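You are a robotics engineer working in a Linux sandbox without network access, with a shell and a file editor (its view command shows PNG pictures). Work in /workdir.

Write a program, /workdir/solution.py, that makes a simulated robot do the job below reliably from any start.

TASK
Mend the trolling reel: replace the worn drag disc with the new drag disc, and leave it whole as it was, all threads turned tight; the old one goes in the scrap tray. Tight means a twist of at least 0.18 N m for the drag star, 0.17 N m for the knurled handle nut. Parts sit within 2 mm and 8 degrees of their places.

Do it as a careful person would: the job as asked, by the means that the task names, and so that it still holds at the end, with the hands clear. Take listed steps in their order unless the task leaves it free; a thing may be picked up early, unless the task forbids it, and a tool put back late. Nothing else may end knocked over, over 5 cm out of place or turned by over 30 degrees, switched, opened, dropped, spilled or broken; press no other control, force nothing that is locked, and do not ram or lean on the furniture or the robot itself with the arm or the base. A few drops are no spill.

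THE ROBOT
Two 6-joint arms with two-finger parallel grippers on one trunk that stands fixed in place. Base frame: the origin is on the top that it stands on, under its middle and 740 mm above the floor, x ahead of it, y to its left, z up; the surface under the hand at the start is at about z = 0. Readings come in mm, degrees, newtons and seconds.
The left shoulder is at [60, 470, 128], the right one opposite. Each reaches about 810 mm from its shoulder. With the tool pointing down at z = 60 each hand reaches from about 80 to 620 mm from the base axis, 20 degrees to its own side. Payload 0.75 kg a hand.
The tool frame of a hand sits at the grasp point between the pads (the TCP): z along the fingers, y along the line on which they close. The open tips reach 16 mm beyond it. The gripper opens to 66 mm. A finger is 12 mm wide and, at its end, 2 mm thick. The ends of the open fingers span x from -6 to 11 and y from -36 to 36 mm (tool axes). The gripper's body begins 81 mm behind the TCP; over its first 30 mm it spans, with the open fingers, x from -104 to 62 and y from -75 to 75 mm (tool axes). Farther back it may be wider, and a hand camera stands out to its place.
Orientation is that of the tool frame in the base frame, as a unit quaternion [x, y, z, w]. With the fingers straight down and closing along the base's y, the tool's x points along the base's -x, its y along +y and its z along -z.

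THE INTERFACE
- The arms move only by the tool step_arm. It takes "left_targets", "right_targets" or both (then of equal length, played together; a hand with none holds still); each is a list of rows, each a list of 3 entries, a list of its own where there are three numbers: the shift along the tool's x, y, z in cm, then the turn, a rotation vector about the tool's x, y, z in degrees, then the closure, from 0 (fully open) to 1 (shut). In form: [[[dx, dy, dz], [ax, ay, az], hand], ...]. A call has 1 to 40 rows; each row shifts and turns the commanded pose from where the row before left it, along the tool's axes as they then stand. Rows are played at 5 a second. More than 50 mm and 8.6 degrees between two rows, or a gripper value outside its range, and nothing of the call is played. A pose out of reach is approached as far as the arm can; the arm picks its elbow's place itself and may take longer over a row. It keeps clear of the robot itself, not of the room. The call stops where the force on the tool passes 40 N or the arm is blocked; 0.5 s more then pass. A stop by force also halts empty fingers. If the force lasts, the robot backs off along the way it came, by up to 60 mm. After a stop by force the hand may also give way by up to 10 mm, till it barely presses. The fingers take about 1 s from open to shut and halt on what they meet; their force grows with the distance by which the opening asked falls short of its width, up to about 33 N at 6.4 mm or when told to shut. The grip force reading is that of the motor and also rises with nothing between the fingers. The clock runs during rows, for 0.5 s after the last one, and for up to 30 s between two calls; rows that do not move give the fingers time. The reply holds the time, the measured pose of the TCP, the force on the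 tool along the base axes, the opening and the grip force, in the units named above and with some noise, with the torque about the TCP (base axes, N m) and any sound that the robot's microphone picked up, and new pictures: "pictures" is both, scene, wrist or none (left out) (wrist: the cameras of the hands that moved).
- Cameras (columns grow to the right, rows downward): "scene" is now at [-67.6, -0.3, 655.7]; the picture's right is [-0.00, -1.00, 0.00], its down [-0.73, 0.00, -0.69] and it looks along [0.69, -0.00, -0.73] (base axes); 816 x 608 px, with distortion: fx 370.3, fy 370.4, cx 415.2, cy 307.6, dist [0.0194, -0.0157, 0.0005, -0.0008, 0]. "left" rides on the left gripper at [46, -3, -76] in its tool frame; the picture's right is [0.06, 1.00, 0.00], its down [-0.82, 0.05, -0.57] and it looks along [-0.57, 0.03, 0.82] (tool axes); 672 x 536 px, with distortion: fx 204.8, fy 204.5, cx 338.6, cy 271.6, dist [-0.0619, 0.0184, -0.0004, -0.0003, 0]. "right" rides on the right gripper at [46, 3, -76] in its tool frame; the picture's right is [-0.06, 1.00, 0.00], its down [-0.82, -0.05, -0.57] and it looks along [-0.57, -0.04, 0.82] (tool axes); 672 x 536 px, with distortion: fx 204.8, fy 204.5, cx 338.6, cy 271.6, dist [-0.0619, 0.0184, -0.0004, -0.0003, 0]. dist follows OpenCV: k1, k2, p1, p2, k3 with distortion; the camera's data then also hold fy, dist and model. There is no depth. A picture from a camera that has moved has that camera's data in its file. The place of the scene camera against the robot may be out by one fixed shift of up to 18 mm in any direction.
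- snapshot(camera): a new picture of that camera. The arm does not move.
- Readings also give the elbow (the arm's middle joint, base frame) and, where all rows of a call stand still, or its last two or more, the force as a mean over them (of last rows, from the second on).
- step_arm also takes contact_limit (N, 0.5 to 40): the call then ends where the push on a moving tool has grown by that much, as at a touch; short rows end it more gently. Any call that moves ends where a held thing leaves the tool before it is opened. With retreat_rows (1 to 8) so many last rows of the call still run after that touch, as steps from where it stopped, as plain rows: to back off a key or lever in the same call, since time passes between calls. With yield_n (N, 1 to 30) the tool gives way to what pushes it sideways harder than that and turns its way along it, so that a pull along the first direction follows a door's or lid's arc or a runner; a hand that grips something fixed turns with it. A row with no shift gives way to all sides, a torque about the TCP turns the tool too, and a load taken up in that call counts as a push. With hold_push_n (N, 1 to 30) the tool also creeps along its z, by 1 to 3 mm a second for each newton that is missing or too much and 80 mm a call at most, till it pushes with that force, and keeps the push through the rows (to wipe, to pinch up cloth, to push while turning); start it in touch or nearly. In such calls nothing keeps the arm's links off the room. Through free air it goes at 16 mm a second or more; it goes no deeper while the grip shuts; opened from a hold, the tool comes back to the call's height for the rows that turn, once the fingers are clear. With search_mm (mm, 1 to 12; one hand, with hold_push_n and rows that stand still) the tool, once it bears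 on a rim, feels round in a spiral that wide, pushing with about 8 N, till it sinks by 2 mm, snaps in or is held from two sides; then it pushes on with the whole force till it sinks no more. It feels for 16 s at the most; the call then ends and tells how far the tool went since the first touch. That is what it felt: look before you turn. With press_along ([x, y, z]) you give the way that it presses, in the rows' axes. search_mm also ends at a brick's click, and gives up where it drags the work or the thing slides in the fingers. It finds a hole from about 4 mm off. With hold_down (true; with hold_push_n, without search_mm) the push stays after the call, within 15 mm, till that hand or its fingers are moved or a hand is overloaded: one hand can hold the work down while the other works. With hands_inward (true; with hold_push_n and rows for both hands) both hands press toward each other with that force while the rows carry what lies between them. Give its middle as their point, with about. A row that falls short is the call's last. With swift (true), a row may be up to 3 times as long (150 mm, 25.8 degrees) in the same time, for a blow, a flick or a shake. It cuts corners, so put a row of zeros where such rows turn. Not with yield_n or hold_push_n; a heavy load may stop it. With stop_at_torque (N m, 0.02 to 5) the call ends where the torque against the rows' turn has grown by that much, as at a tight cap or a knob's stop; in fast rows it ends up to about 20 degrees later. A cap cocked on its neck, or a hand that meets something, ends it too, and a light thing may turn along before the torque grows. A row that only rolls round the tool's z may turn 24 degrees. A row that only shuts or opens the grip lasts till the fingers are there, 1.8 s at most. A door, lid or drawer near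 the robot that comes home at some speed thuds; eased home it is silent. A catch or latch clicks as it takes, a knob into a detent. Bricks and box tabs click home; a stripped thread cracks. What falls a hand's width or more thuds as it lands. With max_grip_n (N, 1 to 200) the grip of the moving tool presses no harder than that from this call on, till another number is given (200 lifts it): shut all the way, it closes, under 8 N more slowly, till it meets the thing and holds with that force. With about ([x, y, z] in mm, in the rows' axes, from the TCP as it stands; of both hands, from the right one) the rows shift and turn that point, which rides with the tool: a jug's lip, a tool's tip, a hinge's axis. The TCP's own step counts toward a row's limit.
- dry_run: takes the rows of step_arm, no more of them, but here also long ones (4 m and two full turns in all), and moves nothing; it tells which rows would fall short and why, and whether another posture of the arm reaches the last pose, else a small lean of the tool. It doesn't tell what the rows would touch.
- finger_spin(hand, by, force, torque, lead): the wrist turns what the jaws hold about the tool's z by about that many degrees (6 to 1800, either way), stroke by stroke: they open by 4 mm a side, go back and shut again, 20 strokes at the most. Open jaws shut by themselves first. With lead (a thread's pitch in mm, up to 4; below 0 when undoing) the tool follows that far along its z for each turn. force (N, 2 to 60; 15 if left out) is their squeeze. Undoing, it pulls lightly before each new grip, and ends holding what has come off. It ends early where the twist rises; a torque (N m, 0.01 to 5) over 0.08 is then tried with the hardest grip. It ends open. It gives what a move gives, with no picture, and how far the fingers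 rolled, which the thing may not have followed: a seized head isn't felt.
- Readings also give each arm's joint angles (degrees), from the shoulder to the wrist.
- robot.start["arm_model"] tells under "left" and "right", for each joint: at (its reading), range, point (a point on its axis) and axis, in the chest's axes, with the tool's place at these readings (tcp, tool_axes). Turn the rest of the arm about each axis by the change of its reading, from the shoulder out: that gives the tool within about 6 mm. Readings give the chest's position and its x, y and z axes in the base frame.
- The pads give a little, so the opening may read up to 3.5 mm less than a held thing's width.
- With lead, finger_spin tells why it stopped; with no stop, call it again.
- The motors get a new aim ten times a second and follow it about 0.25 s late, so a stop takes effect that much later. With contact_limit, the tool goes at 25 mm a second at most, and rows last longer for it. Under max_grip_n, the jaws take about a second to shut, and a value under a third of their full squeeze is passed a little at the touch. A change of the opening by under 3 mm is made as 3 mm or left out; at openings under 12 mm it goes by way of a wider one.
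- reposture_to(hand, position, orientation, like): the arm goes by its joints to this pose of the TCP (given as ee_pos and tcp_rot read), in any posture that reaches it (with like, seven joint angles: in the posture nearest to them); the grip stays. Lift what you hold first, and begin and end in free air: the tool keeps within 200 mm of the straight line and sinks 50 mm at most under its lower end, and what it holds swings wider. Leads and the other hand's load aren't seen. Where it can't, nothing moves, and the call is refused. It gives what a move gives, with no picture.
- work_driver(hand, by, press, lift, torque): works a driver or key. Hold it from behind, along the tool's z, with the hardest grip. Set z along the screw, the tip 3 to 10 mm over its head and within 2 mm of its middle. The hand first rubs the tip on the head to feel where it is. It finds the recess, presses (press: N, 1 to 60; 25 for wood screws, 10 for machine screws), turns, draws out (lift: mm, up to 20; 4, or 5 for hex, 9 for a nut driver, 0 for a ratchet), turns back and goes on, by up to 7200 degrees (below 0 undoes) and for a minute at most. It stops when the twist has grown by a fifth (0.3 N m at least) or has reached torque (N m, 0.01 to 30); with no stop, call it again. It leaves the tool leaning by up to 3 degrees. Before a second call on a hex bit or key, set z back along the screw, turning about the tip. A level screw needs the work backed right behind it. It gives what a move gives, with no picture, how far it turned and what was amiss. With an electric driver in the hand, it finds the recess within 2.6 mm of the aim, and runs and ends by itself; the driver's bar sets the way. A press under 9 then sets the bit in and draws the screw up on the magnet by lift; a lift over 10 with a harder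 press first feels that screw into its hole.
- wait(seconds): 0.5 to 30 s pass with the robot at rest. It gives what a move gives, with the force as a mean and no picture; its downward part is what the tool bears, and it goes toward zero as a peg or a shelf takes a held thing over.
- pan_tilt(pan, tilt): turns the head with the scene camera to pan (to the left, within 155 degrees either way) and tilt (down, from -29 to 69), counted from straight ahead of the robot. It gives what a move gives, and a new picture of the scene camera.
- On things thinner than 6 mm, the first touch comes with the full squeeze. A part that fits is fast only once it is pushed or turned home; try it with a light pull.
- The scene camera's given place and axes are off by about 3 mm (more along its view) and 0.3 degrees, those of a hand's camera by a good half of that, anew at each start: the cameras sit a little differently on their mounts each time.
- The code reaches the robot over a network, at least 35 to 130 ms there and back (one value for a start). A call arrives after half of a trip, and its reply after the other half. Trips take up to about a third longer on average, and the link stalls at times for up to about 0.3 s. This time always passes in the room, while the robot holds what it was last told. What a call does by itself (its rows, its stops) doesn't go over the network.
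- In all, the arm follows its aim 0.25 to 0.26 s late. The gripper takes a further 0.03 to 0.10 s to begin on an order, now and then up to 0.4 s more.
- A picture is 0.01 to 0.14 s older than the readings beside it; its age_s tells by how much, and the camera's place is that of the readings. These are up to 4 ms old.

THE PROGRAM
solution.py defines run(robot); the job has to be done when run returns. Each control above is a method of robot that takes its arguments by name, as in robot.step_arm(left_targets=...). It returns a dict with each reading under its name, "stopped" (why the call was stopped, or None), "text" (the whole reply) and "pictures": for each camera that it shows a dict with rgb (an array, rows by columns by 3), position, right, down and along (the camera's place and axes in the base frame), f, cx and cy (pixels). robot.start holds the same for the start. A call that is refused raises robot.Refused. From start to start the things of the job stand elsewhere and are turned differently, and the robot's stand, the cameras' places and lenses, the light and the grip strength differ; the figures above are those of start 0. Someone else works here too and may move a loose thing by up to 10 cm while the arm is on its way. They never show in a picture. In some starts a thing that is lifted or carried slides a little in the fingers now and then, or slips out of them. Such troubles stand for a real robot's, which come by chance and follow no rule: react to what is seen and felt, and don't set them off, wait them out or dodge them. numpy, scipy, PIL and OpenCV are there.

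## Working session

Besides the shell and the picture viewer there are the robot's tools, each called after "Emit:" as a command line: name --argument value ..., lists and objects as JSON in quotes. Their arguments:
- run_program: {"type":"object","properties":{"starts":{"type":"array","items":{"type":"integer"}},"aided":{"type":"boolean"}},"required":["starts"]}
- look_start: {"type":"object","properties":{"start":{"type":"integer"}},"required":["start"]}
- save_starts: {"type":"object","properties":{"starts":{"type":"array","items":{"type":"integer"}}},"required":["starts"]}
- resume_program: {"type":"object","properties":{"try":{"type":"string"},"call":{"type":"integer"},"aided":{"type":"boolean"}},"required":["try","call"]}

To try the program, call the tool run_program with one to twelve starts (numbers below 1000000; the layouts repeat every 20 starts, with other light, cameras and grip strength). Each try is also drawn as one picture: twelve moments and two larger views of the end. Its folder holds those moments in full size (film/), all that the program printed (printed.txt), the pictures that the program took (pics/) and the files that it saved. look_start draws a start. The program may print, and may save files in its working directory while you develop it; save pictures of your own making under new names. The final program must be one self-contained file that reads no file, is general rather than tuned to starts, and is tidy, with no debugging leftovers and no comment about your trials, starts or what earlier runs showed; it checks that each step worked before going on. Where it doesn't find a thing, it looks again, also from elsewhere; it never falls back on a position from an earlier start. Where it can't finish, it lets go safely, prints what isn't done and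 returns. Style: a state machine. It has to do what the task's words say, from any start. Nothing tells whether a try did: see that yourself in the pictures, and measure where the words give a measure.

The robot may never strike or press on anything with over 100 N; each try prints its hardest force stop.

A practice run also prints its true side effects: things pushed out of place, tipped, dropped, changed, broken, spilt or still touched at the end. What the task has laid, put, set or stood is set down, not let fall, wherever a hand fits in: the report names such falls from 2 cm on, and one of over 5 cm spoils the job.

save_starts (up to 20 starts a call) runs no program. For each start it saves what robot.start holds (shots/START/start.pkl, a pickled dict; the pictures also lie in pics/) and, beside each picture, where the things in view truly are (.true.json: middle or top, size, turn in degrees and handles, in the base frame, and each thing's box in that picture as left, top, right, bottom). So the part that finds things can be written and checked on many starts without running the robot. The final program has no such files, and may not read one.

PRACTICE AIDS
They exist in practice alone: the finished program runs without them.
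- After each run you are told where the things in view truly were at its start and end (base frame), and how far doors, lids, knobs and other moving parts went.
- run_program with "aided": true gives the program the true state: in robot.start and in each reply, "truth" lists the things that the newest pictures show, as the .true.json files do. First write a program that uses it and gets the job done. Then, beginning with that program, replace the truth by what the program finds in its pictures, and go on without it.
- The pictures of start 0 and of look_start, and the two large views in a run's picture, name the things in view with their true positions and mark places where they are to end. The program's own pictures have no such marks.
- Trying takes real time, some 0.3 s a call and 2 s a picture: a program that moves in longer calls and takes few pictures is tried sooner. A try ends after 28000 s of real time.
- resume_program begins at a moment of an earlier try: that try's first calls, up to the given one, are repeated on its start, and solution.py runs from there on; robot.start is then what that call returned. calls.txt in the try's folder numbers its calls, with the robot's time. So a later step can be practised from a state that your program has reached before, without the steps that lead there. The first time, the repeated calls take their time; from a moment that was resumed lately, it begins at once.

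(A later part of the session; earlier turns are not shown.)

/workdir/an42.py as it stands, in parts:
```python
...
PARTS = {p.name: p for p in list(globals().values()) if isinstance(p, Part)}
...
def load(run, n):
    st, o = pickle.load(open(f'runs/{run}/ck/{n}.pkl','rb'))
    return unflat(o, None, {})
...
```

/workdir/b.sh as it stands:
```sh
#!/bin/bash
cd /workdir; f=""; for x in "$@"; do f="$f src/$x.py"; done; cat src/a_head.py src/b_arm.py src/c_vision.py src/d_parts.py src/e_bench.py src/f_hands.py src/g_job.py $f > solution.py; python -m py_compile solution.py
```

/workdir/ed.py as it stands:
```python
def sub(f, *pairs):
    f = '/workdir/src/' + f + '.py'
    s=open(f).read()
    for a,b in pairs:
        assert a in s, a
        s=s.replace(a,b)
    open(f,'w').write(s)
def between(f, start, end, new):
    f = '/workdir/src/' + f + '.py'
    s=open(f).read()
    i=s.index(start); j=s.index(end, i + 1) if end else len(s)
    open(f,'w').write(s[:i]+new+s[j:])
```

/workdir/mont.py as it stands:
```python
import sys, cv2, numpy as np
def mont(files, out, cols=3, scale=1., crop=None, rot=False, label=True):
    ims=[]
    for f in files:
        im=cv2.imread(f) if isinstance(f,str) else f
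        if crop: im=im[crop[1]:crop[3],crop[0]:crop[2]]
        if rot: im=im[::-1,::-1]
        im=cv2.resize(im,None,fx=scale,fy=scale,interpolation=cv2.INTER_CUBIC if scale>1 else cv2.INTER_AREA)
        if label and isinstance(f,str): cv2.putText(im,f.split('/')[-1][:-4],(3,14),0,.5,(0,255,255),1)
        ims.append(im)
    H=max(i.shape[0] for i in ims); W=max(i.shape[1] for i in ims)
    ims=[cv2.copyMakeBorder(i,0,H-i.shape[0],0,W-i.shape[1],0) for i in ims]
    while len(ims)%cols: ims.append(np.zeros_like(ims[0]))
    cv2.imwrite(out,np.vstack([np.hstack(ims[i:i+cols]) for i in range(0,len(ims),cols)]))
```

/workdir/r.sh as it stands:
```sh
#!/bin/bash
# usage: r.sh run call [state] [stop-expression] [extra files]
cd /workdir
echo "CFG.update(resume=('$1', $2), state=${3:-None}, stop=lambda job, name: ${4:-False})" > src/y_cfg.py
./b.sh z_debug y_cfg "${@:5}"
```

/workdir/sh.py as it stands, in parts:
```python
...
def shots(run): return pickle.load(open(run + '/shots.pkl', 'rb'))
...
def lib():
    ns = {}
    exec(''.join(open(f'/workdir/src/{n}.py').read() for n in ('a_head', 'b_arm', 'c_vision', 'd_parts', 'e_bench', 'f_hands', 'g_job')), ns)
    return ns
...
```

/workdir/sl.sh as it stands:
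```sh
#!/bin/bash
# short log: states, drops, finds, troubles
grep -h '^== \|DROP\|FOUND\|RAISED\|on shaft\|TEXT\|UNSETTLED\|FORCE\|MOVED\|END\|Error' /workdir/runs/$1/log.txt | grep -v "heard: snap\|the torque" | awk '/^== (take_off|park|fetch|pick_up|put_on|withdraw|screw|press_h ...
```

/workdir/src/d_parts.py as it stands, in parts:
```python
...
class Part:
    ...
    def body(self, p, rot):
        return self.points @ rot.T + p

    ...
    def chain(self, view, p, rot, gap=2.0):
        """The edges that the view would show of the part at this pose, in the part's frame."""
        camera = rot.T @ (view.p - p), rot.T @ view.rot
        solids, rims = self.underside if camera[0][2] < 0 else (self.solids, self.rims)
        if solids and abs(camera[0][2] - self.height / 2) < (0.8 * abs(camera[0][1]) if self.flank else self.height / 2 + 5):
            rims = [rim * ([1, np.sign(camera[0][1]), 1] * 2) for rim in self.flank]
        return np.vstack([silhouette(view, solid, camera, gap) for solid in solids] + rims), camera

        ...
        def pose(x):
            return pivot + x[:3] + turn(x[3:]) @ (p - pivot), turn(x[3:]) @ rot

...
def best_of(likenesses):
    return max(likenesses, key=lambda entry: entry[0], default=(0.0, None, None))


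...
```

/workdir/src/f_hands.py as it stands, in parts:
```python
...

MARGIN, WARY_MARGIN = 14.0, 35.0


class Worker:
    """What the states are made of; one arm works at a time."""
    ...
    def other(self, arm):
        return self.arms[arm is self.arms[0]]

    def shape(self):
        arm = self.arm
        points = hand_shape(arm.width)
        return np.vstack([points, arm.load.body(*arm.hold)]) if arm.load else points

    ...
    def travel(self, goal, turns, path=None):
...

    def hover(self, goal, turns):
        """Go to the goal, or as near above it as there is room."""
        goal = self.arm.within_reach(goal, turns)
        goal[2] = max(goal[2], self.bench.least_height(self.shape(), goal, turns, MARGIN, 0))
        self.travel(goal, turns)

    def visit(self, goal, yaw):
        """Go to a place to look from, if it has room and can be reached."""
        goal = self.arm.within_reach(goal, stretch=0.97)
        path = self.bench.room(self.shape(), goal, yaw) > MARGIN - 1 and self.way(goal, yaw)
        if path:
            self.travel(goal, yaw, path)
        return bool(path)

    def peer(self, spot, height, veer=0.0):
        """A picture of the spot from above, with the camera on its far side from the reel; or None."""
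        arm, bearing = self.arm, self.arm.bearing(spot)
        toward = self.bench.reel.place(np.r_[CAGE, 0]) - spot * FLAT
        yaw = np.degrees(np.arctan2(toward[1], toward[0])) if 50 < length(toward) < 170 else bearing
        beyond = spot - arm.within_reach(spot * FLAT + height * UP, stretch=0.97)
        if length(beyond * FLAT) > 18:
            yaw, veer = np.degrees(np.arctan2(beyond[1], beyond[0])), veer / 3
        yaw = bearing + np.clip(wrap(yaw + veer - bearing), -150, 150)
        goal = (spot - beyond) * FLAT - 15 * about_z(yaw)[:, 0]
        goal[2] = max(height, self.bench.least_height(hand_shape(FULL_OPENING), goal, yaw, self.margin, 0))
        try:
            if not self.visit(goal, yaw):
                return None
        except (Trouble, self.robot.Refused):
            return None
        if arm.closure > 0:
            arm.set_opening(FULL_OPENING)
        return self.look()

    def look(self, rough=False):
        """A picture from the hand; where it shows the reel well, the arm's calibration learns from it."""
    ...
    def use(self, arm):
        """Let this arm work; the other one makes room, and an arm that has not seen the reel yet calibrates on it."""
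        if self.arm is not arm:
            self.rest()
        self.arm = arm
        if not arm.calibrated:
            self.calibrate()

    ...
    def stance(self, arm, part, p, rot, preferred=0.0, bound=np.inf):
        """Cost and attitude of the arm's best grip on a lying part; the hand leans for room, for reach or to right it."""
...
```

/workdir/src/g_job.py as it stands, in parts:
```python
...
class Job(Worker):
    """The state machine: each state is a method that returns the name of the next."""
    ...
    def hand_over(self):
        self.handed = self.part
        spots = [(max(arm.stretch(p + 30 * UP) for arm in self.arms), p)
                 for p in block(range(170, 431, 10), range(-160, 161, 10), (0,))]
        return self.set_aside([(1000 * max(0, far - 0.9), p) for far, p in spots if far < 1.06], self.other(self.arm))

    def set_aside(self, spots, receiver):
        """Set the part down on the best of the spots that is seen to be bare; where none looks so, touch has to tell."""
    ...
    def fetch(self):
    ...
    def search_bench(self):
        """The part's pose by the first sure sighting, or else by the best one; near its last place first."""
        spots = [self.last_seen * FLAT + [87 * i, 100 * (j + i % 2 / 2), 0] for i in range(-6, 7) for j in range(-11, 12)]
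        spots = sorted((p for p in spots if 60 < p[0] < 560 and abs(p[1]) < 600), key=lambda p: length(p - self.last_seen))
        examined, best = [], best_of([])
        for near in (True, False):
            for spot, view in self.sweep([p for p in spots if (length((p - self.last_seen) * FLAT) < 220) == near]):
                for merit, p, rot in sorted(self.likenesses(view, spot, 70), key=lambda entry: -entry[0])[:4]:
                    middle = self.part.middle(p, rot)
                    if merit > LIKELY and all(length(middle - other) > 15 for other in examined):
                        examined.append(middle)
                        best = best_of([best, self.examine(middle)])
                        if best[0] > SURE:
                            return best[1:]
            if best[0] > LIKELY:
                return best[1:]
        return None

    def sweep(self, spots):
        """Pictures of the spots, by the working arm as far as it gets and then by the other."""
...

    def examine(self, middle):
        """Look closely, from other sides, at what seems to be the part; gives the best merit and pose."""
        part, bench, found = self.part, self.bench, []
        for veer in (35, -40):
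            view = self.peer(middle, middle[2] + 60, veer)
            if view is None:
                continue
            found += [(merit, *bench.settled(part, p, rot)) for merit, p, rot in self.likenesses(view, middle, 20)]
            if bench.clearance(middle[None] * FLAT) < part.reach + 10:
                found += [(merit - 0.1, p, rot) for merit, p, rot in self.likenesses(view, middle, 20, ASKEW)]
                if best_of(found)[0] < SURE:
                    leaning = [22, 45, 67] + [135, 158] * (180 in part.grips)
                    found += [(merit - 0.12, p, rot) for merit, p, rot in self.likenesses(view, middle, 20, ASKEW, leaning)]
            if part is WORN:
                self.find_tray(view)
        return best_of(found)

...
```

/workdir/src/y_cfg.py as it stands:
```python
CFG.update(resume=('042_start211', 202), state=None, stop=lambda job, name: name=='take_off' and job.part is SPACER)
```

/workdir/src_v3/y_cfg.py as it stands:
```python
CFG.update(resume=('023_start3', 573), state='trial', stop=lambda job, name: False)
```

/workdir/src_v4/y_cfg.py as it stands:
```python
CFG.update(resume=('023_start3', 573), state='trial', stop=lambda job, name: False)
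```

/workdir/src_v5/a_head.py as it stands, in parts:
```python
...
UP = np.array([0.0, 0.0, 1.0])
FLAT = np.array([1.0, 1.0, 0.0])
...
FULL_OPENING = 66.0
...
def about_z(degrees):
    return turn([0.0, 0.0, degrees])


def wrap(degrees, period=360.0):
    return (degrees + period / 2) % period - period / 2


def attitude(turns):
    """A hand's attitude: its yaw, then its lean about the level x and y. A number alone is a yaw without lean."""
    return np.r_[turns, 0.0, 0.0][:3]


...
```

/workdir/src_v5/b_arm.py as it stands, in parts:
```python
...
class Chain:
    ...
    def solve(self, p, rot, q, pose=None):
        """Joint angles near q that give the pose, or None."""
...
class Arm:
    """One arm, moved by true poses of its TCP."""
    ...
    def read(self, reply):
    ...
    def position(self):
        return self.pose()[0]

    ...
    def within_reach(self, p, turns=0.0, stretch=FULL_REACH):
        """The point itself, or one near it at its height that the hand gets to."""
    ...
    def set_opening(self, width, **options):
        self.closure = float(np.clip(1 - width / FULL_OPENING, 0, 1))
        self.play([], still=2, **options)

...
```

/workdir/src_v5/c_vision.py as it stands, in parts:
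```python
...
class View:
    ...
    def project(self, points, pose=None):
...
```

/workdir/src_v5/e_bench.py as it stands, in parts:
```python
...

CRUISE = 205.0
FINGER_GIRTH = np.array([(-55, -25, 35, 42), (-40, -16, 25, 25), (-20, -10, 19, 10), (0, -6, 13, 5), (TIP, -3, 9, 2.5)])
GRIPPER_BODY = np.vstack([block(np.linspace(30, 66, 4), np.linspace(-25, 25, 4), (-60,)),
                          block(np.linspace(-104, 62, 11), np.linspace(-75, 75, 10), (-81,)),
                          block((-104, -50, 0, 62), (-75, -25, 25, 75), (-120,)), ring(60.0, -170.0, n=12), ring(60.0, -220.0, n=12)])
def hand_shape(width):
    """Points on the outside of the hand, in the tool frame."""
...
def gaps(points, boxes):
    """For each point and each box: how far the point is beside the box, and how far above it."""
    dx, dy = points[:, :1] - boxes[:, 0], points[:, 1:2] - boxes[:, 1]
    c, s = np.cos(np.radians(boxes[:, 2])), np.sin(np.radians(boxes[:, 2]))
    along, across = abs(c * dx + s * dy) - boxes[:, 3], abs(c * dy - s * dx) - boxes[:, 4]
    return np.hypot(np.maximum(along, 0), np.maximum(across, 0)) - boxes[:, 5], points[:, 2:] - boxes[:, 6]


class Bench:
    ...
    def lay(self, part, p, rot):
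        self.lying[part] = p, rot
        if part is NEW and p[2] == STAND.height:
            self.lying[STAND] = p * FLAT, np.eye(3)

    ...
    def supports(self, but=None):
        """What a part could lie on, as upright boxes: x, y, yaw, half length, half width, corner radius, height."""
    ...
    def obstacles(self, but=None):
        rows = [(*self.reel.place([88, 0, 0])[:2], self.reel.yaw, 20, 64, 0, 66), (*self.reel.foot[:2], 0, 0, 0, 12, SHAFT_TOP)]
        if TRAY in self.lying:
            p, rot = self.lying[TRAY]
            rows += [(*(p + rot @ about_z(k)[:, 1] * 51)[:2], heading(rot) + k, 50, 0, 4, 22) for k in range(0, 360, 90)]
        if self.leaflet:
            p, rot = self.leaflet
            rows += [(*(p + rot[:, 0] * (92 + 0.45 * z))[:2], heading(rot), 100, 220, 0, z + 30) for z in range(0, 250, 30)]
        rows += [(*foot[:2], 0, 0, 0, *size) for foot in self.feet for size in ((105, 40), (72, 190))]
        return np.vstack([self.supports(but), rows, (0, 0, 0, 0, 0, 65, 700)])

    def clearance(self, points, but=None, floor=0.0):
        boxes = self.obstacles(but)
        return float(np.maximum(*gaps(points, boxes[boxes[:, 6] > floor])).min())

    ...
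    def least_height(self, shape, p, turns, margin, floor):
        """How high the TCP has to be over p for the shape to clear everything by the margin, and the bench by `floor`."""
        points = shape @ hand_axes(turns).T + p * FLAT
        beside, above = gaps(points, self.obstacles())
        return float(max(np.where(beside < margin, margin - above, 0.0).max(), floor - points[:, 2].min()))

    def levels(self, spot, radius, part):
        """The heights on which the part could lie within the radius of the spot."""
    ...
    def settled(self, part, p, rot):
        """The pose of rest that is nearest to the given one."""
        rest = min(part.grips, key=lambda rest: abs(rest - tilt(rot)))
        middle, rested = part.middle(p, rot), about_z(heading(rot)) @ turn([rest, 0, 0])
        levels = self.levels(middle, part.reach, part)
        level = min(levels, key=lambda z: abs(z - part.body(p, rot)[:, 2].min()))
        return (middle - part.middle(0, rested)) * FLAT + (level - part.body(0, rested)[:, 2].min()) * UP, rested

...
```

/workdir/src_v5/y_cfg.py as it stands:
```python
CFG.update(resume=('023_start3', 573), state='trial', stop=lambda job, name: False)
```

```bash
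cd /workdir && python - <<'E'
from sh import *
L = lib()
S = shots('runs/047_start300')
ims=[]
for i in (49,51,60):
    d=S[i]; v=L['View'](d)
    im = d['rgb'][:,:,::-1].copy()
    for z,c in ((0,(0,255,0)),(100,(0,255,255))):
        for r in (30,65):
            for x,y in v.project(L['ring'](r,z)): cv2.circle(im,(int(x),int(y)),1,c,-1)
    ims.append(im); print(i, v.p, d['tag'])
mont(ims,'v/a.png',3)
E
```

```text
49 [171.07797775 -86.97993448 179.57454575] 332 search worn
51 [174.3404512    7.77745649 182.58187735] 336 search worn
60 [172.76623128 189.93104449 179.77697877] 356 search worn
```

View /workdir/v/a.png

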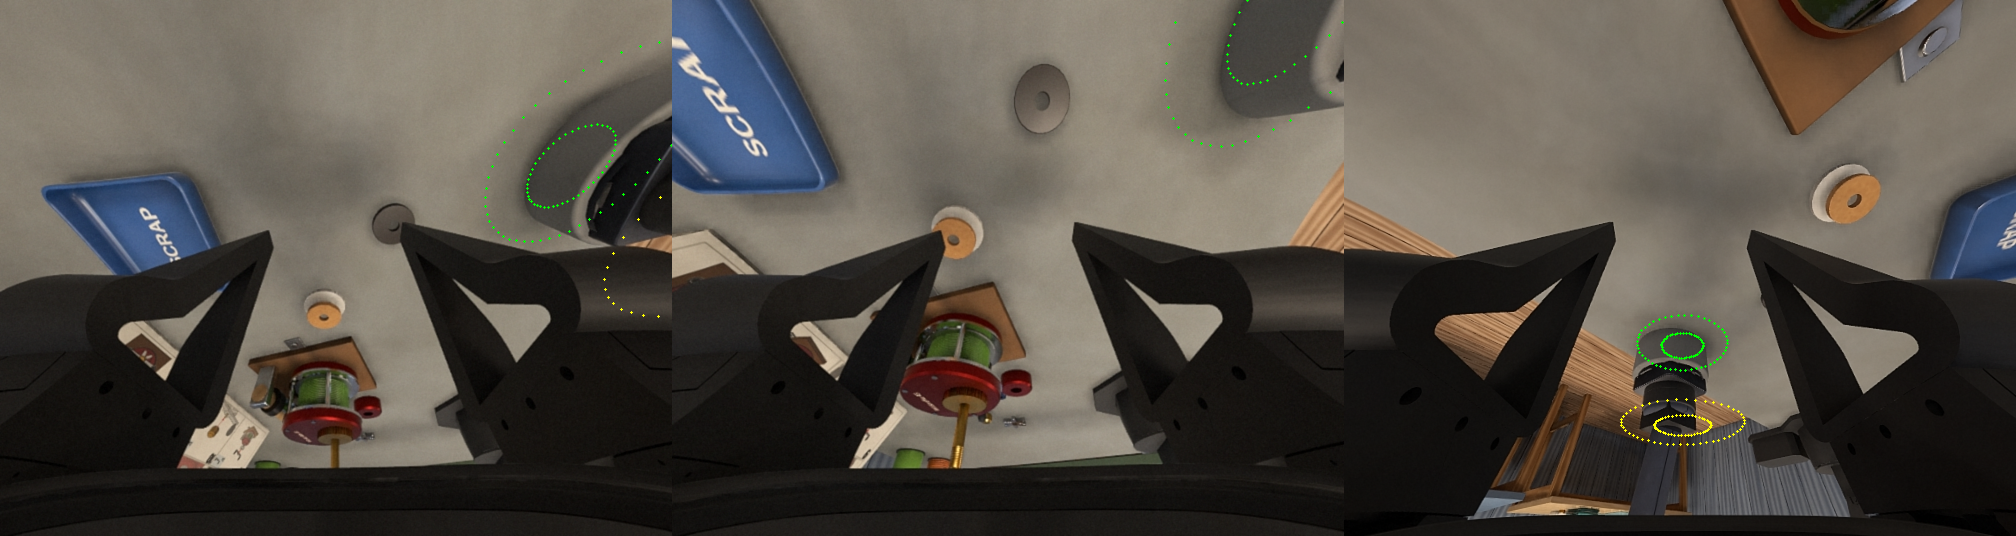

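```bash
cd /workdir && cat > e17.py <<'E'
from ed import *
sub('e_bench',
("CRUISE = 205.0\n", "CRUISE = 205.0\nMARGIN, WARY_MARGIN = 14.0, 35.0\nHEAD_POST = [(0, 0, 0, 0, 0, 72, 55), (0, 0, 0, 0, 0, 55, 700)]\n"),
("np.vstack([self.supports(but), rows, (0, 0, 0, 0, 0, 65, 700)])", "np.vstack([self.supports(but), rows, HEAD_POST])"),
("""        beside, above = gaps(points, self.obstacles())
        return float(max(np.where(beside < margin, margin - above, 0.0).max(), floor - points[:, 2].min()))
""", """        beside, above = gaps(points, self.obstacles())
        margins = np.r_[np.full(beside.shape[1] - 1, margin), MARGIN]
        return float(max(np.where(beside < margins, margins - above, 0.0).max(), floor - points[:, 2].min()))
"""))
sub('f_hands', ("MARGIN, WARY_MARGIN = 14.0, 35.0\n\n", ""),
("""        yaw = bearing + np.clip(wrap(yaw + veer - bearing), -150, 150)
        goal = (spot - beyond) * FLAT - 15 * about_z(yaw)[:, 0]
        goal[2] = max(height, self.bench.least_height(hand_shape(FULL_OPENING), goal, yaw, self.margin, 0))
        try:
            if not self.visit(goal, yaw):
                return None
        except (Trouble, self.robot.Refused):
            return None
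        if arm.closure > 0:
            arm.set_opening(FULL_OPENING)
        return self.look()
""", """        for swing in (0, 45, -45, 90, -90, 135, -135, 180):
            turned = bearing + np.clip(wrap(yaw + veer + swing - bearing), -150, 150)
            goal = (spot - beyond) * FLAT - 15 * about_z(turned)[:, 0]
            goal[2] = max(height, self.bench.least_height(hand_shape(FULL_OPENING), goal, turned, self.margin, 0))
            try:
                if goal[2] > CRUISE + 60 or not self.visit(goal, turned):
                    continue
            except (Trouble, self.robot.Refused):
                break
            if arm.closure > 0:
                arm.set_opening(FULL_OPENING)
            return self.look()
        return None
"""),
("with the camera on its far side from the reel; or None.", "with the camera on its far side from the reel where there is room; or None."))
sub('g_job',
("best = best_of([best, self.examine(middle)])", "best = best_of([best, self.examine(merit, p, rot)])"),
("""    def examine(self, middle):
        \"\"\"Look closely, from other sides, at what seems to be the part; gives the best merit and pose.\"\"\"
        part, bench, found = self.part, self.bench, []
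""", """    def examine(self, merit, p, rot):
        \"\"\"Look closely, from other sides, at what seems to be the part; gives the best merit and pose.\"\"\"
        part, bench = self.part, self.bench
        middle, found = part.middle(p, rot), [(merit - 0.3, *bench.settled(part, p, rot))]
"""),
("""        return self.set_aside([(1000 * max(0, far - 0.9), p) for far, p in spots if far < 1.06], self.other(self.arm))
""", """        spots = [(1000 * max(0, far - 0.92) + max(0, 260 - p[0]) / 2, p) for far, p in spots if far < 1.06]
        return self.set_aside(spots, self.other(self.arm))
"""))
E
python e17.py && head -8 src/f_hands.py && cat > t3.py <<'E'
# offline: can a moved part be looked at and got at, wherever it lies?
import sys, time
from an42 import *
from multiprocessing import Pool
class Fake:
    class Refused(Exception): pass
def follow(self, path, *a, **k): self.q = path[-1]; return True
Arm.follow = follow
def so(self, w, **k): self.width = w; self.closure = 1 - w / 66
Arm.set_opening = so
Worker.look = lambda self, rough=False: True
Job.look_again = lambda self: 0.0
run, n, name = sys.argv[1], int(sys.argv[2]), sys.argv[3]
def one(xy):
    job = load(run, n); job.robot = Fake; part = job.part = PARTS[name]; b = job.bench
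    for a in job.arms: a.calibrated = True
    b.lying.pop(part, None)
    p = np.array([*xy, 0.]); rot = about_z(40)
    if b.clearance(part.body(p, rot) * FLAT) < 3: return '#'
    job.use(job.main); job.margin = WARY_MARGIN; seen = 0
    for _, v in job.sweep([p]): seen = 1 + sum(bool(job.peer(p + 3 * UP, 63, v)) for v in (35, -40))
    job.margin = MARGIN; b.lay(part, p, rot); job.leads = []
    try: job.fetch()
    except Trouble as e: return 'H' if 'no hand' in str(e) else 'W' if 'way' in str(e) else 'X'
    return '.' if seen == 3 else str(seen)
xs, ys = range(560, 60, -20), range(640, -401, -20)
with Pool(8) as P: R = P.map(one, [(x, y) for x in xs for y in ys])
print('    ', ''.join('|' if y % 100 == 0 else ' ' for y in ys), 'y 600 .. -400')
for i, x in enumerate(xs): print('%4d' % x, ''.join(R[i * len(ys):(i + 1) * len(ys)]))
E
nproc; export OMP_NUM_THREADS=1 OPENBLAS_NUM_THREADS=1; time timeout 560 python t3.py 047_start300 329 'worn disc'
```

```text
# ---------------------------------------------------------------- moving, looking and gripping


class Worker:
    """What the states are made of; one arm works at a time."""

    def __init__(self, robot):
        self.robot = robot
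2
       |    |    |    |    |    |    |    |    |    |    | y 600 .. -400
 560 ..........#########################0000..............
 540 ..........#########################00................
 520 ..........#########################0.................
 500 ..............####################0..................
 480 ...................HH#############...................
 460 .........###.........HHHHHHH######...................
 440 ........######...................###.................
 420 ........#######...########.......######..............
 400 .......########...#########.....########.............
 380 ......###########.#########.....########.............
 360 ....#############.#########.....########.............
 340 ...#####..##################...########..............
 320 ...#####...###H..###########...########..............
 300 ....####...#################....#######..............
 280 .............####.#############.....##...............
 260 .............##################......................
 240 .............####.#############......................
 220 ..................#############......................
 200 .....................................................
 180 .......####..........................................
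 160 .....########.......................................#
 140 ....##########..................WWW................##
 120 ...############.....................W.............###
 100 ...############...............0000.W..............###
  80 ...############.........WWW0WW#####000............###
real	1m54.121s
user	3m44.833s
sys	0m0.180s
```

```bash
cd /workdir && cat > t3b.py <<'E'
import traceback
s = open('t3.py').read()
exec(s[:s.index('xs, ys =')].replace("except Trouble as e: return", "except Trouble as e: print(''.join(traceback.format_tb(e.__traceback__)[1:2]), job.arm.side, job.arm.position(), job.arm.attitude(), job.stance(job.arm, part, p, rot)); return"))
for xy in [(140,0),(140,-20),(120,-60),(100,-60),(80,140),(80,60),(460,160)]: print(xy, one(xy))
E
python t3b.py 047_start300 329 'worn disc'
```

```text
  File "<string>", line 1761, in fetch
 right [ 300. -450.  280.] [ 0.  0. -0.] (np.float64(110.0), array([ 0.,  0., 15.]))
(140, 0) W
  File "<string>", line 1761, in fetch
 right [ 300. -450.  280.] [ 0.  0. -0.] (np.float64(110.0), array([ 0.,  0., 15.]))
(140, -20) W
(120, -60) .
  File "<string>", line 1761, in fetch
 right [ 147.5 -112.4   63. ] [121.7  -0.   -0. ] (np.float64(113.75), array([-15.,   0.,  15.]))
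(100, -60) W
  File "<string>", line 1761, in fetch
 right [ 300. -450.  280.] [ 0.  0. -0.] (np.float64(193.5), array([150.,   0., -38.]))
(80, 140) W
  File "<string>", line 1773, in fetch
 right [162.2 -19.7  81. ] [-9.9  0.   0. ] (np.float64(204.75), array([195.,   0., -38.]))
(80, 60) W
  File "<string>", line 1758, in fetch
 left [446.9 161.1 197.9] [112.2  -0.    0. ] (inf, None)
(460, 160) H
```

```bash
cd /workdir && cat > t3c.py <<'E'
s = open('t3.py').read()
exec(s[:s.index('xs, ys =')])
jf = Arm.joints_for
def j(self, p, rot, near=None):
    r = jf(self, p, rot, near)
    if r is None: print('   fail', self.side, p, self.chain.solve(np.asarray(p, float), rot, self.q if near is None else near, self.calibration.hand), self.calibration.terms[[6,12]])
    return r
Arm.joints_for = j
for xy in [(140,0),(100,-60),(80,140),(80,60)]: print(xy, one(xy))
E
python t3c.py 047_start300 329 'worn disc'
```

```text
   fail right [ 252.1 -374.8  401.2] [ 21.3 -13.   69.9   2.  125.    7. ] [-0.2  0.2]
   fail right [ 265.  -371.1  394.2] [ 21.  -11.4  69.9   2.  123.3   6.2] [-0.2  0.2]
(140, 0) W
   fail right [ 128.2 -243.6  415.9] [ 65.5 -11.   64.    2.2 128.3 -58.7] [-0.2  0.2]
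   fail right [ 128.2 -243.6  415.9] [ 65.5 -11.   64.    2.2 128.3 -58.7] [-0.2  0.2]
(100, -60) W
   fail right [ 320.6 -315.4  389.6] [ 26.8   2.8  54.8   2.  124.1 -41.3] [-0.2  0.2]
   fail right [ 254.9 -282.1  400.9] [ 38.5  -3.6  59.9   2.1 125.4 -45.5] [-0.2  0.2]
(80, 140) W
   fail right [ 158.  -157.3  405.3] [ 67.    6.9  45.1   2.3 129.3  75. ] [-0.2  0.2]
   fail right [208.6 -92.1 360. ] [ 64.2  21.7  33.    2.3 126.6  72.1] [-0.2  0.2]
(80, 60) W
```

```bash
cd /workdir && cat > e18.py <<'E'
from ed import *
between('f_hands', '    def hover(self', '    def visit(self', '''    def hover(self, goal, yaw):
        """Go to the goal, or as near above it as there is room; beside the head's post, the hand faces ahead."""
        goal, shape = self.arm.within_reach(goal, yaw), self.shape()
        yaw = yaw if self.bench.least_height(shape, goal, yaw, MARGIN, 0) < CEILING else 0.0
        goal[2] = max(goal[2], self.bench.least_height(shape, goal, yaw, MARGIN, 0))
        self.travel(goal, yaw)

''')
sub('f_hands', ("goal[2] > CRUISE + 60 or", "goal[2] > CEILING or"))
sub('e_bench', ("CRUISE = 205.0\n", "CRUISE, CEILING = 205.0, 300.0\n"))
E
python e18.py; export OMP_NUM_THREADS=1 OPENBLAS_NUM_THREADS=1; time timeout 560 python t3.py 047_start300 329 'worn disc'; ./r.sh 047_start300 329 "'recover'" "name=='put_on'"
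```

```text
       |    |    |    |    |    |    |    |    |    |    | y 600 .. -400
 560 ..........#########################0000..............
 540 ..........#########################00................
 520 ..........#########################0.................
 500 ..............####################0..................
 480 ...................HH#############...................
 460 .........###.........HHHHHHH######...................
 440 ........######...................###.................
 420 ........#######...########.......######..............
 400 .......########...#########.....########.............
 380 ......###########.#########.....########.............
 360 ....#############.#########.....########.............
 340 ...#####..##################...########..............
 320 ...#####...###H..###########...########..............
 300 ....####...#################....#######..............
 280 .............####.#############.....##...............
 260 .............##################......................
 240 .............####.#############......................
 220 ..................#############......................
 200 .....................................................
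 180 .......####..........................................
 160 .....########.......................................#
 140 ....##########.....................................##
 120 ...############.....................W.............###
 100 ...############...............0000.W..............###
  80 ...############...........W0WW#####000............###
real	1m55.453s
user	3m46.141s
sys	0m0.145s
```

Emit:
resume_program --try "047_start300" --call 329 --aided true

```text
start 300: the program ran to its end; ended at 585 s after 53 calls; force stops 0; side effects: reel disc is still touched; picture: runs/048_start300/film.png
truly, at the start (base frame, mm): new drag disc middle [262.0, 64.0, 19.0], turned -88.0 degrees; drag spring stack middle [300.0, 200.0, 118.0], turned -90.0 degrees; crank handle middle [300.0, 200.0, 160.0], turned -90.0 degrees; gear cover middle [300.0, 200.0, 99.0], turned -90.0 degrees; drag star middle [300.0, 200.0, 138.0], turned -90.0 degrees; knurled handle nut middle [300.0, 200.0, 160.0], turned -90.0 degrees; scrap tray top [372.0, -72.0, 4.0], turned -106.0 degrees; leaflet middle [613.0, 183.0, 133.0], turned -98.0 degrees; white stand middle [262.0, 64.0, 8.0], turned -88.0 degrees
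truly, at the end (base frame, mm): main gear middle [300.0, 200.0, 92.0], turned -90.0 degrees; new drag disc middle [263.0, 65.0, 51.0], turned -88.0 degrees; drag spring stack middle [332.0, 388.0, 4.0], turned -89.0 degrees; crank handle middle [383.0, 378.0, 15.0], turned -90.0 degrees; gear cover middle [287.0, 341.0, 11.0], turned -90.0 degrees; drag star middle [345.0, 528.0, 5.0], turned 21.0 degrees; knurled handle nut middle [395.0, 480.0, 8.0], turned -16.0 degrees; worn drag disc middle [373.0, -73.0, 7.0], turned -56.0 degrees; scrap tray top [372.0, -72.0, 4.0], turned -106.0 degrees; white stand middle [262.0, 64.0, 8.0], turned -88.0 degrees; scrap tray middle [372.0, -72.0, 11.0], turned -106.0 degrees; leaflet middle [613.0, 183.0, 133.0], turned -98.0 degrees
```

```bash
cd /workdir && ./sl.sh 048_start300; ./b.sh z_debug
```

```text
  .. recover:worn
== search worn disc [right] call 329 t 0
    on shaft #-1 None true [165 -8 0] yaw -87 tilt 0
  FOUND 0.00 [148.2  -3.8   0. ] tilt 0 yaw 2 true [165 -8 0] yaw -87 tilt 0
  .. fetch:worn pick_up:worn scrap:worn fetch:new pick_up:new put_on:new
END call 382 t 584.4
```

Emit:
run_program --starts '[312,313,314,315,316,317,318,319,320,321,322,323]' --aided true

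```text
start 312: the program ran to its end; ended at 1049 s after 760 calls; force stops 0; side effects: none; picture: runs/049_start312/film.png
truly, at the start (base frame, mm): new drag disc middle [229.0, -9.0, 19.0], turned -113.0 degrees; drag spring stack middle [300.0, 150.0, 118.0], turned -90.0 degrees; crank handle middle [300.0, 150.0, 160.0], turned -90.0 degrees; gear cover middle [300.0, 150.0, 99.0], turned -90.0 degrees; drag star middle [300.0, 150.0, 138.0], turned -90.0 degrees; knurled handle nut middle [300.0, 150.0, 160.0], turned -90.0 degrees; scrap tray top [383.0, -155.0, 4.0], turned -74.0 degrees; white stand middle [229.0, -9.0, 8.0], turned -113.0 degrees; leaflet middle [640.0, 124.0, 133.0], turned -100.0 degrees
truly, at the end (base frame, mm): drag spring stack middle [300.0, 150.0, 118.0], turned -90.0 degrees; crank handle middle [300.0, 150.0, 160.0], turned -90.0 degrees; gear cover middle [300.0, 150.0, 99.0], turned -90.0 degrees; drag star middle [300.0, 150.0, 138.0], turned 47.0 degrees; knurled handle nut middle [300.0, 150.0, 160.0], turned -77.0 degrees; worn drag disc middle [382.0, -156.0, 7.0], turned -71.0 degrees; scrap tray top [383.0, -155.0, 4.0], turned -74.0 degrees; scrap tray middle [383.0, -155.0, 11.0], turned -74.0 degrees
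The new drag disc is fitted, the threads are tight and the worn disc lies in the scrap tray.

start 313: the program ran to its end; ended at 1040 s after 747 calls; force stops 0; side effects: none; picture: runs/049_start313/film.png
truly, at the start (base frame, mm): new drag disc middle [312.0, -38.0, 19.0], turned -116.0 degrees; drag spring stack middle [300.0, 150.0, 118.0], turned -90.0 degrees; crank handle middle [300.0, 150.0, 160.0], turned -90.0 degrees; gear cover middle [300.0, 150.0, 99.0], turned -90.0 degrees; drag star middle [300.0, 150.0, 138.0], turned -90.0 degrees; knurled handle nut middle [300.0, 150.0, 160.0], turned -90.0 degrees; scrap tray top [354.0, -161.0, 4.0], turned -114.0 degrees; white stand middle [312.0, -38.0, 8.0], turned -116.0 degrees; leaflet middle [622.0, 260.0, 133.0], turned -108.0 degrees; scrap tray middle [354.0, -161.0, 11.0], turned -114.0 degrees
truly, at the end (base frame, mm): drag spring stack middle [300.0, 150.0, 118.0], turned -91.0 degrees; crank handle middle [300.0, 150.0, 160.0], turned -90.0 degrees; gear cover middle [300.0, 150.0, 99.0], turned -90.0 degrees; drag star middle [300.0, 150.0, 138.0], turned 42.0 degrees; knurled handle nut middle [300.0, 150.0, 160.0], turned -35.0 degrees; worn drag disc middle [356.0, -161.0, 7.0], turned -70.0 degrees; scrap tray top [354.0, -161.0, 4.0], turned -114.0 degrees; scrap tray middle [354.0, -161.0, 11.0], turned -114.0 degrees; leaflet middle [622.0, 260.0, 133.0], turned -108.0 degrees
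The new drag disc is fitted, the threads are tight and the worn disc lies in the scrap tray.

start 314: the program ran to its end; ended at 1132 s after 798 calls; force stops 0; side effects: none; picture: runs/049_start314/film.png
truly, at the start (base frame, mm): new drag disc middle [254.0, -93.0, 19.0], turned -99.0 degrees; drag spring stack middle [300.0, 100.0, 118.0], turned -90.0 degrees; crank handle middle [300.0, 100.0, 160.0], turned -90.0 degrees; gear cover middle [300.0, 100.0, 99.0], turned -90.0 degrees; drag star middle [300.0, 100.0, 138.0], turned -90.0 degrees; knurled handle nut middle [300.0, 100.0, 160.0], turned -90.0 degrees; scrap tray top [392.0, -78.0, 4.0], turned -82.0 degrees; leaflet middle [618.0, 112.0, 133.0], turned -89.0 degrees
truly, at the end (base frame, mm): drag spring stack middle [300.0, 100.0, 118.0], turned -90.0 degrees; crank handle middle [300.0, 100.0, 160.0], turned -90.0 degrees; gear cover middle [300.0, 100.0, 99.0], turned -90.0 degrees; drag star middle [300.0, 100.0, 138.0], turned -25.0 degrees; knurled handle nut middle [300.0, 100.0, 160.0], turned -37.0 degrees; worn drag disc middle [393.0, -76.0, 7.0], turned -132.0 degrees; scrap tray top [392.0, -78.0, 4.0], turned -82.0 degrees; white stand middle [250.0, -94.0, 8.0], turned -99.0 degrees
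The new drag disc is fitted, the threads are tight and the worn disc lies in the scrap tray.

start 315: the program ran to its end; ended at 983 s after 711 calls; force stops 0; side effects: none; picture: runs/049_start315/film.png
truly, at the start (base frame, mm): new drag disc middle [277.0, 30.0, 19.0], turned -72.0 degrees; drag spring stack middle [300.0, 150.0, 118.0], turned -90.0 degrees; crank handle middle [300.0, 150.0, 160.0], turned -90.0 degrees; gear cover middle [300.0, 150.0, 99.0], turned -90.0 degrees; drag star middle [300.0, 150.0, 138.0], turned -90.0 degrees; knurled handle nut middle [300.0, 150.0, 160.0], turned -90.0 degrees; scrap tray top [406.0, -125.0, 4.0], turned -115.0 degrees; white stand middle [277.0, 30.0, 8.0], turned -72.0 degrees; leaflet middle [586.0, 225.0, 133.0], turned -73.0 degrees
truly, at the end (base frame, mm): drag spring stack middle [300.0, 150.0, 118.0], turned -89.0 degrees; crank handle middle [300.0, 150.0, 160.0], turned -91.0 degrees; gear cover middle [300.0, 150.0, 99.0], turned -90.0 degrees; drag star middle [300.0, 150.0, 138.0], turned -17.0 degrees; knurled handle nut middle [300.0, 150.0, 160.0], turned -58.0 degrees; worn drag disc middle [409.0, -125.0, 7.0], turned -70.0 degrees; scrap tray top [406.0, -125.0, 4.0], turned -115.0 degrees; leaflet middle [586.0, 225.0, 133.0], turned -73.0 degrees; scrap tray middle [406.0, -125.0, 11.0], turned -115.0 degrees
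The new drag disc is fitted, the threads are tight and the worn disc lies in the scrap tray.

start 316: the program ran to its end; ended at 1039 s after 717 calls; force stops 0; side effects: none; picture: runs/049_start316/film.png
truly, at the start (base frame, mm): new drag disc middle [335.0, -20.0, 19.0], turned -120.0 degrees; drag spring stack middle [250.0, 150.0, 118.0], turned -90.0 degrees; crank handle middle [250.0, 150.0, 160.0], turned -90.0 degrees; gear cover middle [250.0, 150.0, 99.0], turned -90.0 degrees; drag star middle [250.0, 150.0, 138.0], turned -90.0 degrees; knurled handle nut middle [250.0, 150.0, 160.0], turned -90.0 degrees; scrap tray top [331.0, -164.0, 4.0], turned -94.0 degrees; leaflet middle [558.0, 119.0, 133.0], turned -85.0 degrees; scrap tray middle [331.0, -164.0, 11.0], turned -94.0 degrees; white stand middle [335.0, -20.0, 8.0], turned -120.0 degrees
truly, at the end (base frame, mm): drag spring stack middle [250.0, 150.0, 118.0], turned -90.0 degrees; crank handle middle [250.0, 150.0, 160.0], turned -90.0 degrees; gear cover middle [250.0, 150.0, 99.0], turned -90.0 degrees; drag star middle [250.0, 150.0, 138.0], turned -21.0 degrees; knurled handle nut middle [250.0, 150.0, 160.0], turned -34.0 degrees; worn drag disc middle [337.0, -161.0, 7.0], turned -50.0 degrees; scrap tray top [331.0, -164.0, 4.0], turned -94.0 degrees; scrap tray middle [331.0, -164.0, 11.0], turned -94.0 degrees
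The new drag disc is fitted, the threads are tight and the worn disc lies in the scrap tray.

start 317: the program ran to its end; ended at 1023 s after 722 calls; force stops 0; side effects: none; picture: runs/049_start317/film.png
truly, at the start (base frame, mm): new drag disc middle [231.0, -84.0, 19.0], turned -57.0 degrees; drag spring stack middle [250.0, 100.0, 118.0], turned -90.0 degrees; crank handle middle [250.0, 100.0, 160.0], turned -90.0 degrees; gear cover middle [250.0, 100.0, 99.0], turned -90.0 degrees; drag star middle [250.0, 100.0, 138.0], turned -90.0 degrees; knurled handle nut middle [250.0, 100.0, 160.0], turned -90.0 degrees; scrap tray top [348.0, -133.0, 4.0], turned -76.0 degrees; leaflet middle [588.0, 163.0, 133.0], turned -91.0 degrees; white stand middle [231.0, -84.0, 8.0], turned -57.0 degrees; scrap tray middle [348.0, -133.0, 11.0], turned -76.0 degrees
truly, at the end (base frame, mm): drag spring stack middle [250.0, 100.0, 118.0], turned -93.0 degrees; crank handle middle [250.0, 100.0, 160.0], turned -90.0 degrees; gear cover middle [250.0, 100.0, 99.0], turned -90.0 degrees; drag star middle [250.0, 100.0, 138.0], turned -28.0 degrees; knurled handle nut middle [250.0, 100.0, 160.0], turned -35.0 degrees; worn drag disc middle [348.0, -132.0, 7.0], turned -130.0 degrees; scrap tray top [348.0, -133.0, 4.0], turned -76.0 degrees; scrap tray middle [348.0, -133.0, 11.0], turned -76.0 degrees
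The new drag disc is fitted, the threads are tight and the worn disc lies in the scrap tray.

start 318: the program ran to its end; ended at 1005 s after 734 calls; force stops 0; side effects: none; picture: runs/049_start318/film.png
truly, at the start (base frame, mm): new drag disc middle [278.0, -32.0, 19.0], turned -102.0 degrees; drag spring stack middle [300.0, 100.0, 118.0], turned -90.0 degrees; crank handle middle [300.0, 100.0, 160.0], turned -90.0 degrees; gear cover middle [300.0, 100.0, 99.0], turned -90.0 degrees; drag star middle [300.0, 100.0, 138.0], turned -90.0 degrees; knurled handle nut middle [300.0, 100.0, 160.0], turned -90.0 degrees; scrap tray top [388.0, -68.0, 4.0], turned 97.0 degrees; white stand middle [278.0, -32.0, 8.0], turned -102.0 degrees; leaflet middle [635.0, 95.0, 133.0], turned -110.0 degrees; scrap tray middle [388.0, -68.0, 11.0], turned 97.0 degrees
truly, at the end (base frame, mm): drag spring stack middle [300.0, 100.0, 118.0], turned -91.0 degrees; crank handle middle [300.0, 100.0, 160.0], turned -91.0 degrees; gear cover middle [300.0, 100.0, 99.0], turned -91.0 degrees; drag star middle [300.0, 100.0, 138.0], turned -19.0 degrees; knurled handle nut middle [300.0, 100.0, 160.0], turned -22.0 degrees; worn drag disc middle [389.0, -68.0, 7.0], turned -60.0 degrees; scrap tray top [388.0, -68.0, 4.0], turned 97.0 degrees
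The new drag disc is fitted, the threads are tight and the worn disc lies in the scrap tray.

start 319: the program ran to its end; ended at 1134 s after 781 calls; force stops 0; side effects: none; picture: runs/049_start319/film.png
truly, at the start (base frame, mm): new drag disc middle [244.0, -148.0, 19.0], turned -88.0 degrees; drag spring stack middle [300.0, 50.0, 118.0], turned -90.0 degrees; crank handle middle [300.0, 50.0, 160.0], turned -90.0 degrees; gear cover middle [300.0, 50.0, 99.0], turned -90.0 degrees; drag star middle [300.0, 50.0, 138.0], turned -90.0 degrees; knurled handle nut middle [300.0, 50.0, 160.0], turned -90.0 degrees; scrap tray top [324.0, -261.0, 4.0], turned -114.0 degrees; white stand middle [244.0, -148.0, 8.0], turned -88.0 degrees; scrap tray middle [324.0, -261.0, 11.0], turned -114.0 degrees; leaflet middle [615.0, -48.0, 133.0], turned -87.0 degrees
truly, at the end (base frame, mm): drag spring stack middle [300.0, 50.0, 118.0], turned -90.0 degrees; crank handle middle [300.0, 50.0, 160.0], turned -91.0 degrees; gear cover middle [300.0, 50.0, 99.0], turned -92.0 degrees; drag star middle [300.0, 50.0, 138.0], turned -27.0 degrees; knurled handle nut middle [300.0, 50.0, 160.0], turned -35.0 degrees; worn drag disc middle [324.0, -260.0, 7.0], turned -70.0 degrees; scrap tray top [324.0, -261.0, 4.0], turned -114.0 degrees; scrap tray middle [324.0, -261.0, 11.0], turned -114.0 degrees; white stand middle [244.0, -148.0, 8.0], turned -88.0 degrees
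The new drag disc is fitted, the threads are tight and the worn disc lies in the scrap tray.

start 320: the program ran to its end; ended at 1105 s after 733 calls; force stops 0; side effects: none; picture: runs/049_start320/film.png
truly, at the start (base frame, mm): new drag disc middle [262.0, 64.0, 19.0], turned -88.0 degrees; drag spring stack middle [300.0, 200.0, 118.0], turned -90.0 degrees; crank handle middle [300.0, 200.0, 160.0], turned -90.0 degrees; gear cover middle [300.0, 200.0, 99.0], turned -90.0 degrees; drag star middle [300.0, 200.0, 138.0], turned -90.0 degrees; knurled handle nut middle [300.0, 200.0, 160.0], turned -90.0 degrees; scrap tray top [372.0, -72.0, 4.0], turned -106.0 degrees; leaflet middle [613.0, 183.0, 133.0], turned -98.0 degrees
truly, at the end (base frame, mm): drag spring stack middle [300.0, 200.0, 118.0], turned -89.0 degrees; crank handle middle [300.0, 200.0, 160.0], turned -90.0 degrees; gear cover middle [300.0, 200.0, 99.0], turned -90.0 degrees; drag star middle [300.0, 200.0, 138.0], turned -13.0 degrees; knurled handle nut middle [300.0, 200.0, 160.0], turned -88.0 degrees; worn drag disc middle [373.0, -68.0, 7.0], turned -110.0 degrees; scrap tray top [374.0, -69.0, 4.0], turned -105.0 degrees; leaflet middle [613.0, 183.0, 133.0], turned -98.0 degrees
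The new drag disc is fitted, the threads are tight and the worn disc lies in the scrap tray.

start 321: the program ran to its end; ended at 1142 s after 802 calls; force stops 0; side effects: none; picture: runs/049_start321/film.png
truly, at the start (base frame, mm): new drag disc middle [205.0, -83.0, 19.0], turned -85.0 degrees; drag spring stack middle [250.0, 50.0, 118.0], turned -90.0 degrees; crank handle middle [250.0, 50.0, 160.0], turned -90.0 degrees; gear cover middle [250.0, 50.0, 99.0], turned -90.0 degrees; drag star middle [250.0, 50.0, 138.0], turned -90.0 degrees; knurled handle nut middle [250.0, 50.0, 160.0], turned -90.0 degrees; scrap tray top [196.0, -238.0, 4.0], turned -97.0 degrees; white stand middle [205.0, -83.0, 8.0], turned -85.0 degrees; scrap tray middle [196.0, -238.0, 11.0], turned -97.0 degrees; leaflet middle [593.0, 63.0, 133.0], turned -107.0 degrees
truly, at the end (base frame, mm): drag spring stack middle [250.0, 50.0, 118.0], turned -92.0 degrees; crank handle middle [250.0, 50.0, 160.0], turned -91.0 degrees; gear cover middle [250.0, 50.0, 99.0], turned -90.0 degrees; drag star middle [250.0, 50.0, 138.0], turned -30.0 degrees; knurled handle nut middle [250.0, 50.0, 160.0], turned -30.0 degrees; worn drag disc middle [200.0, -236.0, 7.0], turned -50.0 degrees; scrap tray top [197.0, -238.0, 4.0], turned -97.0 degrees; scrap tray middle [197.0, -238.0, 11.0], turned -97.0 degrees; reel grease tub middle [670.0, -470.0, 23.0], turned -90.0 degrees
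The new drag disc is fitted, the threads are tight and the worn disc lies in the scrap tray.

start 322: the program ran to its end; ended at 1394 s after 927 calls; force stops 0; side effects: none; picture: runs/049_start322/film.png
truly, at the start (base frame, mm): new drag disc middle [161.0, -95.0, 19.0], turned -74.0 degrees; drag spring stack middle [200.0, 100.0, 118.0], turned -90.0 degrees; spacer sleeve middle [200.0, 100.0, 128.0], turned -90.0 degrees; crank handle middle [200.0, 100.0, 160.0], turned -90.0 degrees; gear cover middle [200.0, 100.0, 99.0], turned -90.0 degrees; drag star middle [200.0, 100.0, 138.0], turned -90.0 degrees; knurled handle nut middle [200.0, 100.0, 160.0], turned -90.0 degrees; scrap tray top [328.0, -52.0, 4.0], turned -64.0 degrees; leaflet middle [568.0, 118.0, 133.0], turned -106.0 degrees; reel grease tub middle [620.0, -420.0, 23.0], turned -90.0 degrees
truly, at the end (base frame, mm): drag spring stack middle [200.0, 100.0, 118.0], turned -90.0 degrees; crank handle middle [200.0, 100.0, 160.0], turned -90.0 degrees; gear cover middle [200.0, 100.0, 99.0], turned -90.0 degrees; drag star middle [200.0, 100.0, 138.0], turned 29.0 degrees; knurled handle nut middle [200.0, 100.0, 160.0], turned -71.0 degrees; worn drag disc middle [329.0, -53.0, 7.0], turned -90.0 degrees; scrap tray top [328.0, -52.0, 4.0], turned -64.0 degrees; fishing line spool middle [640.0, 600.0, 43.0], turned -90.0 degrees; leaflet middle [568.0, 118.0, 133.0], turned -106.0 degrees; reel grease tub middle [620.0, -420.0, 23.0], turned -90.0 degrees; backing line spool middle [600.0, 710.0, 30.0], turned -90.0 degrees
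The new drag disc is fitted, the threads are tight and the worn disc lies in the scrap tray.

start 323: the program ran to its end; ended at 1034 s after 729 calls; force stops 0; side effects: none; picture: runs/049_start323/film.png
truly, at the start (base frame, mm): new drag disc middle [231.0, 86.0, 19.0], turned -90.0 degrees; drag spring stack middle [300.0, 200.0, 118.0], turned -90.0 degrees; crank handle middle [300.0, 200.0, 160.0], turned -90.0 degrees; gear cover middle [300.0, 200.0, 99.0], turned -90.0 degrees; drag star middle [300.0, 200.0, 138.0], turned -90.0 degrees; knurled handle nut middle [300.0, 200.0, 160.0], turned -90.0 degrees; scrap tray top [318.0, -80.0, 4.0], turned -115.0 degrees; white stand middle [231.0, 86.0, 8.0], turned -90.0 degrees; leaflet middle [561.0, 134.0, 133.0], turned -99.0 degrees
truly, at the end (base frame, mm): drag spring stack middle [300.0, 200.0, 118.0], turned -90.0 degrees; crank handle middle [300.0, 200.0, 160.0], turned -90.0 degrees; gear cover middle [300.0, 200.0, 99.0], turned -110.0 degrees; drag star middle [300.0, 200.0, 138.0], turned -18.0 degrees; knurled handle nut middle [300.0, 200.0, 160.0], turned -74.0 degrees; worn drag disc middle [319.0, -79.0, 7.0], turned -70.0 degrees; scrap tray top [318.0, -80.0, 4.0], turned -115.0 degrees
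The new drag disc is fitted, the threads are tight and the worn disc lies in the scrap tray.
```

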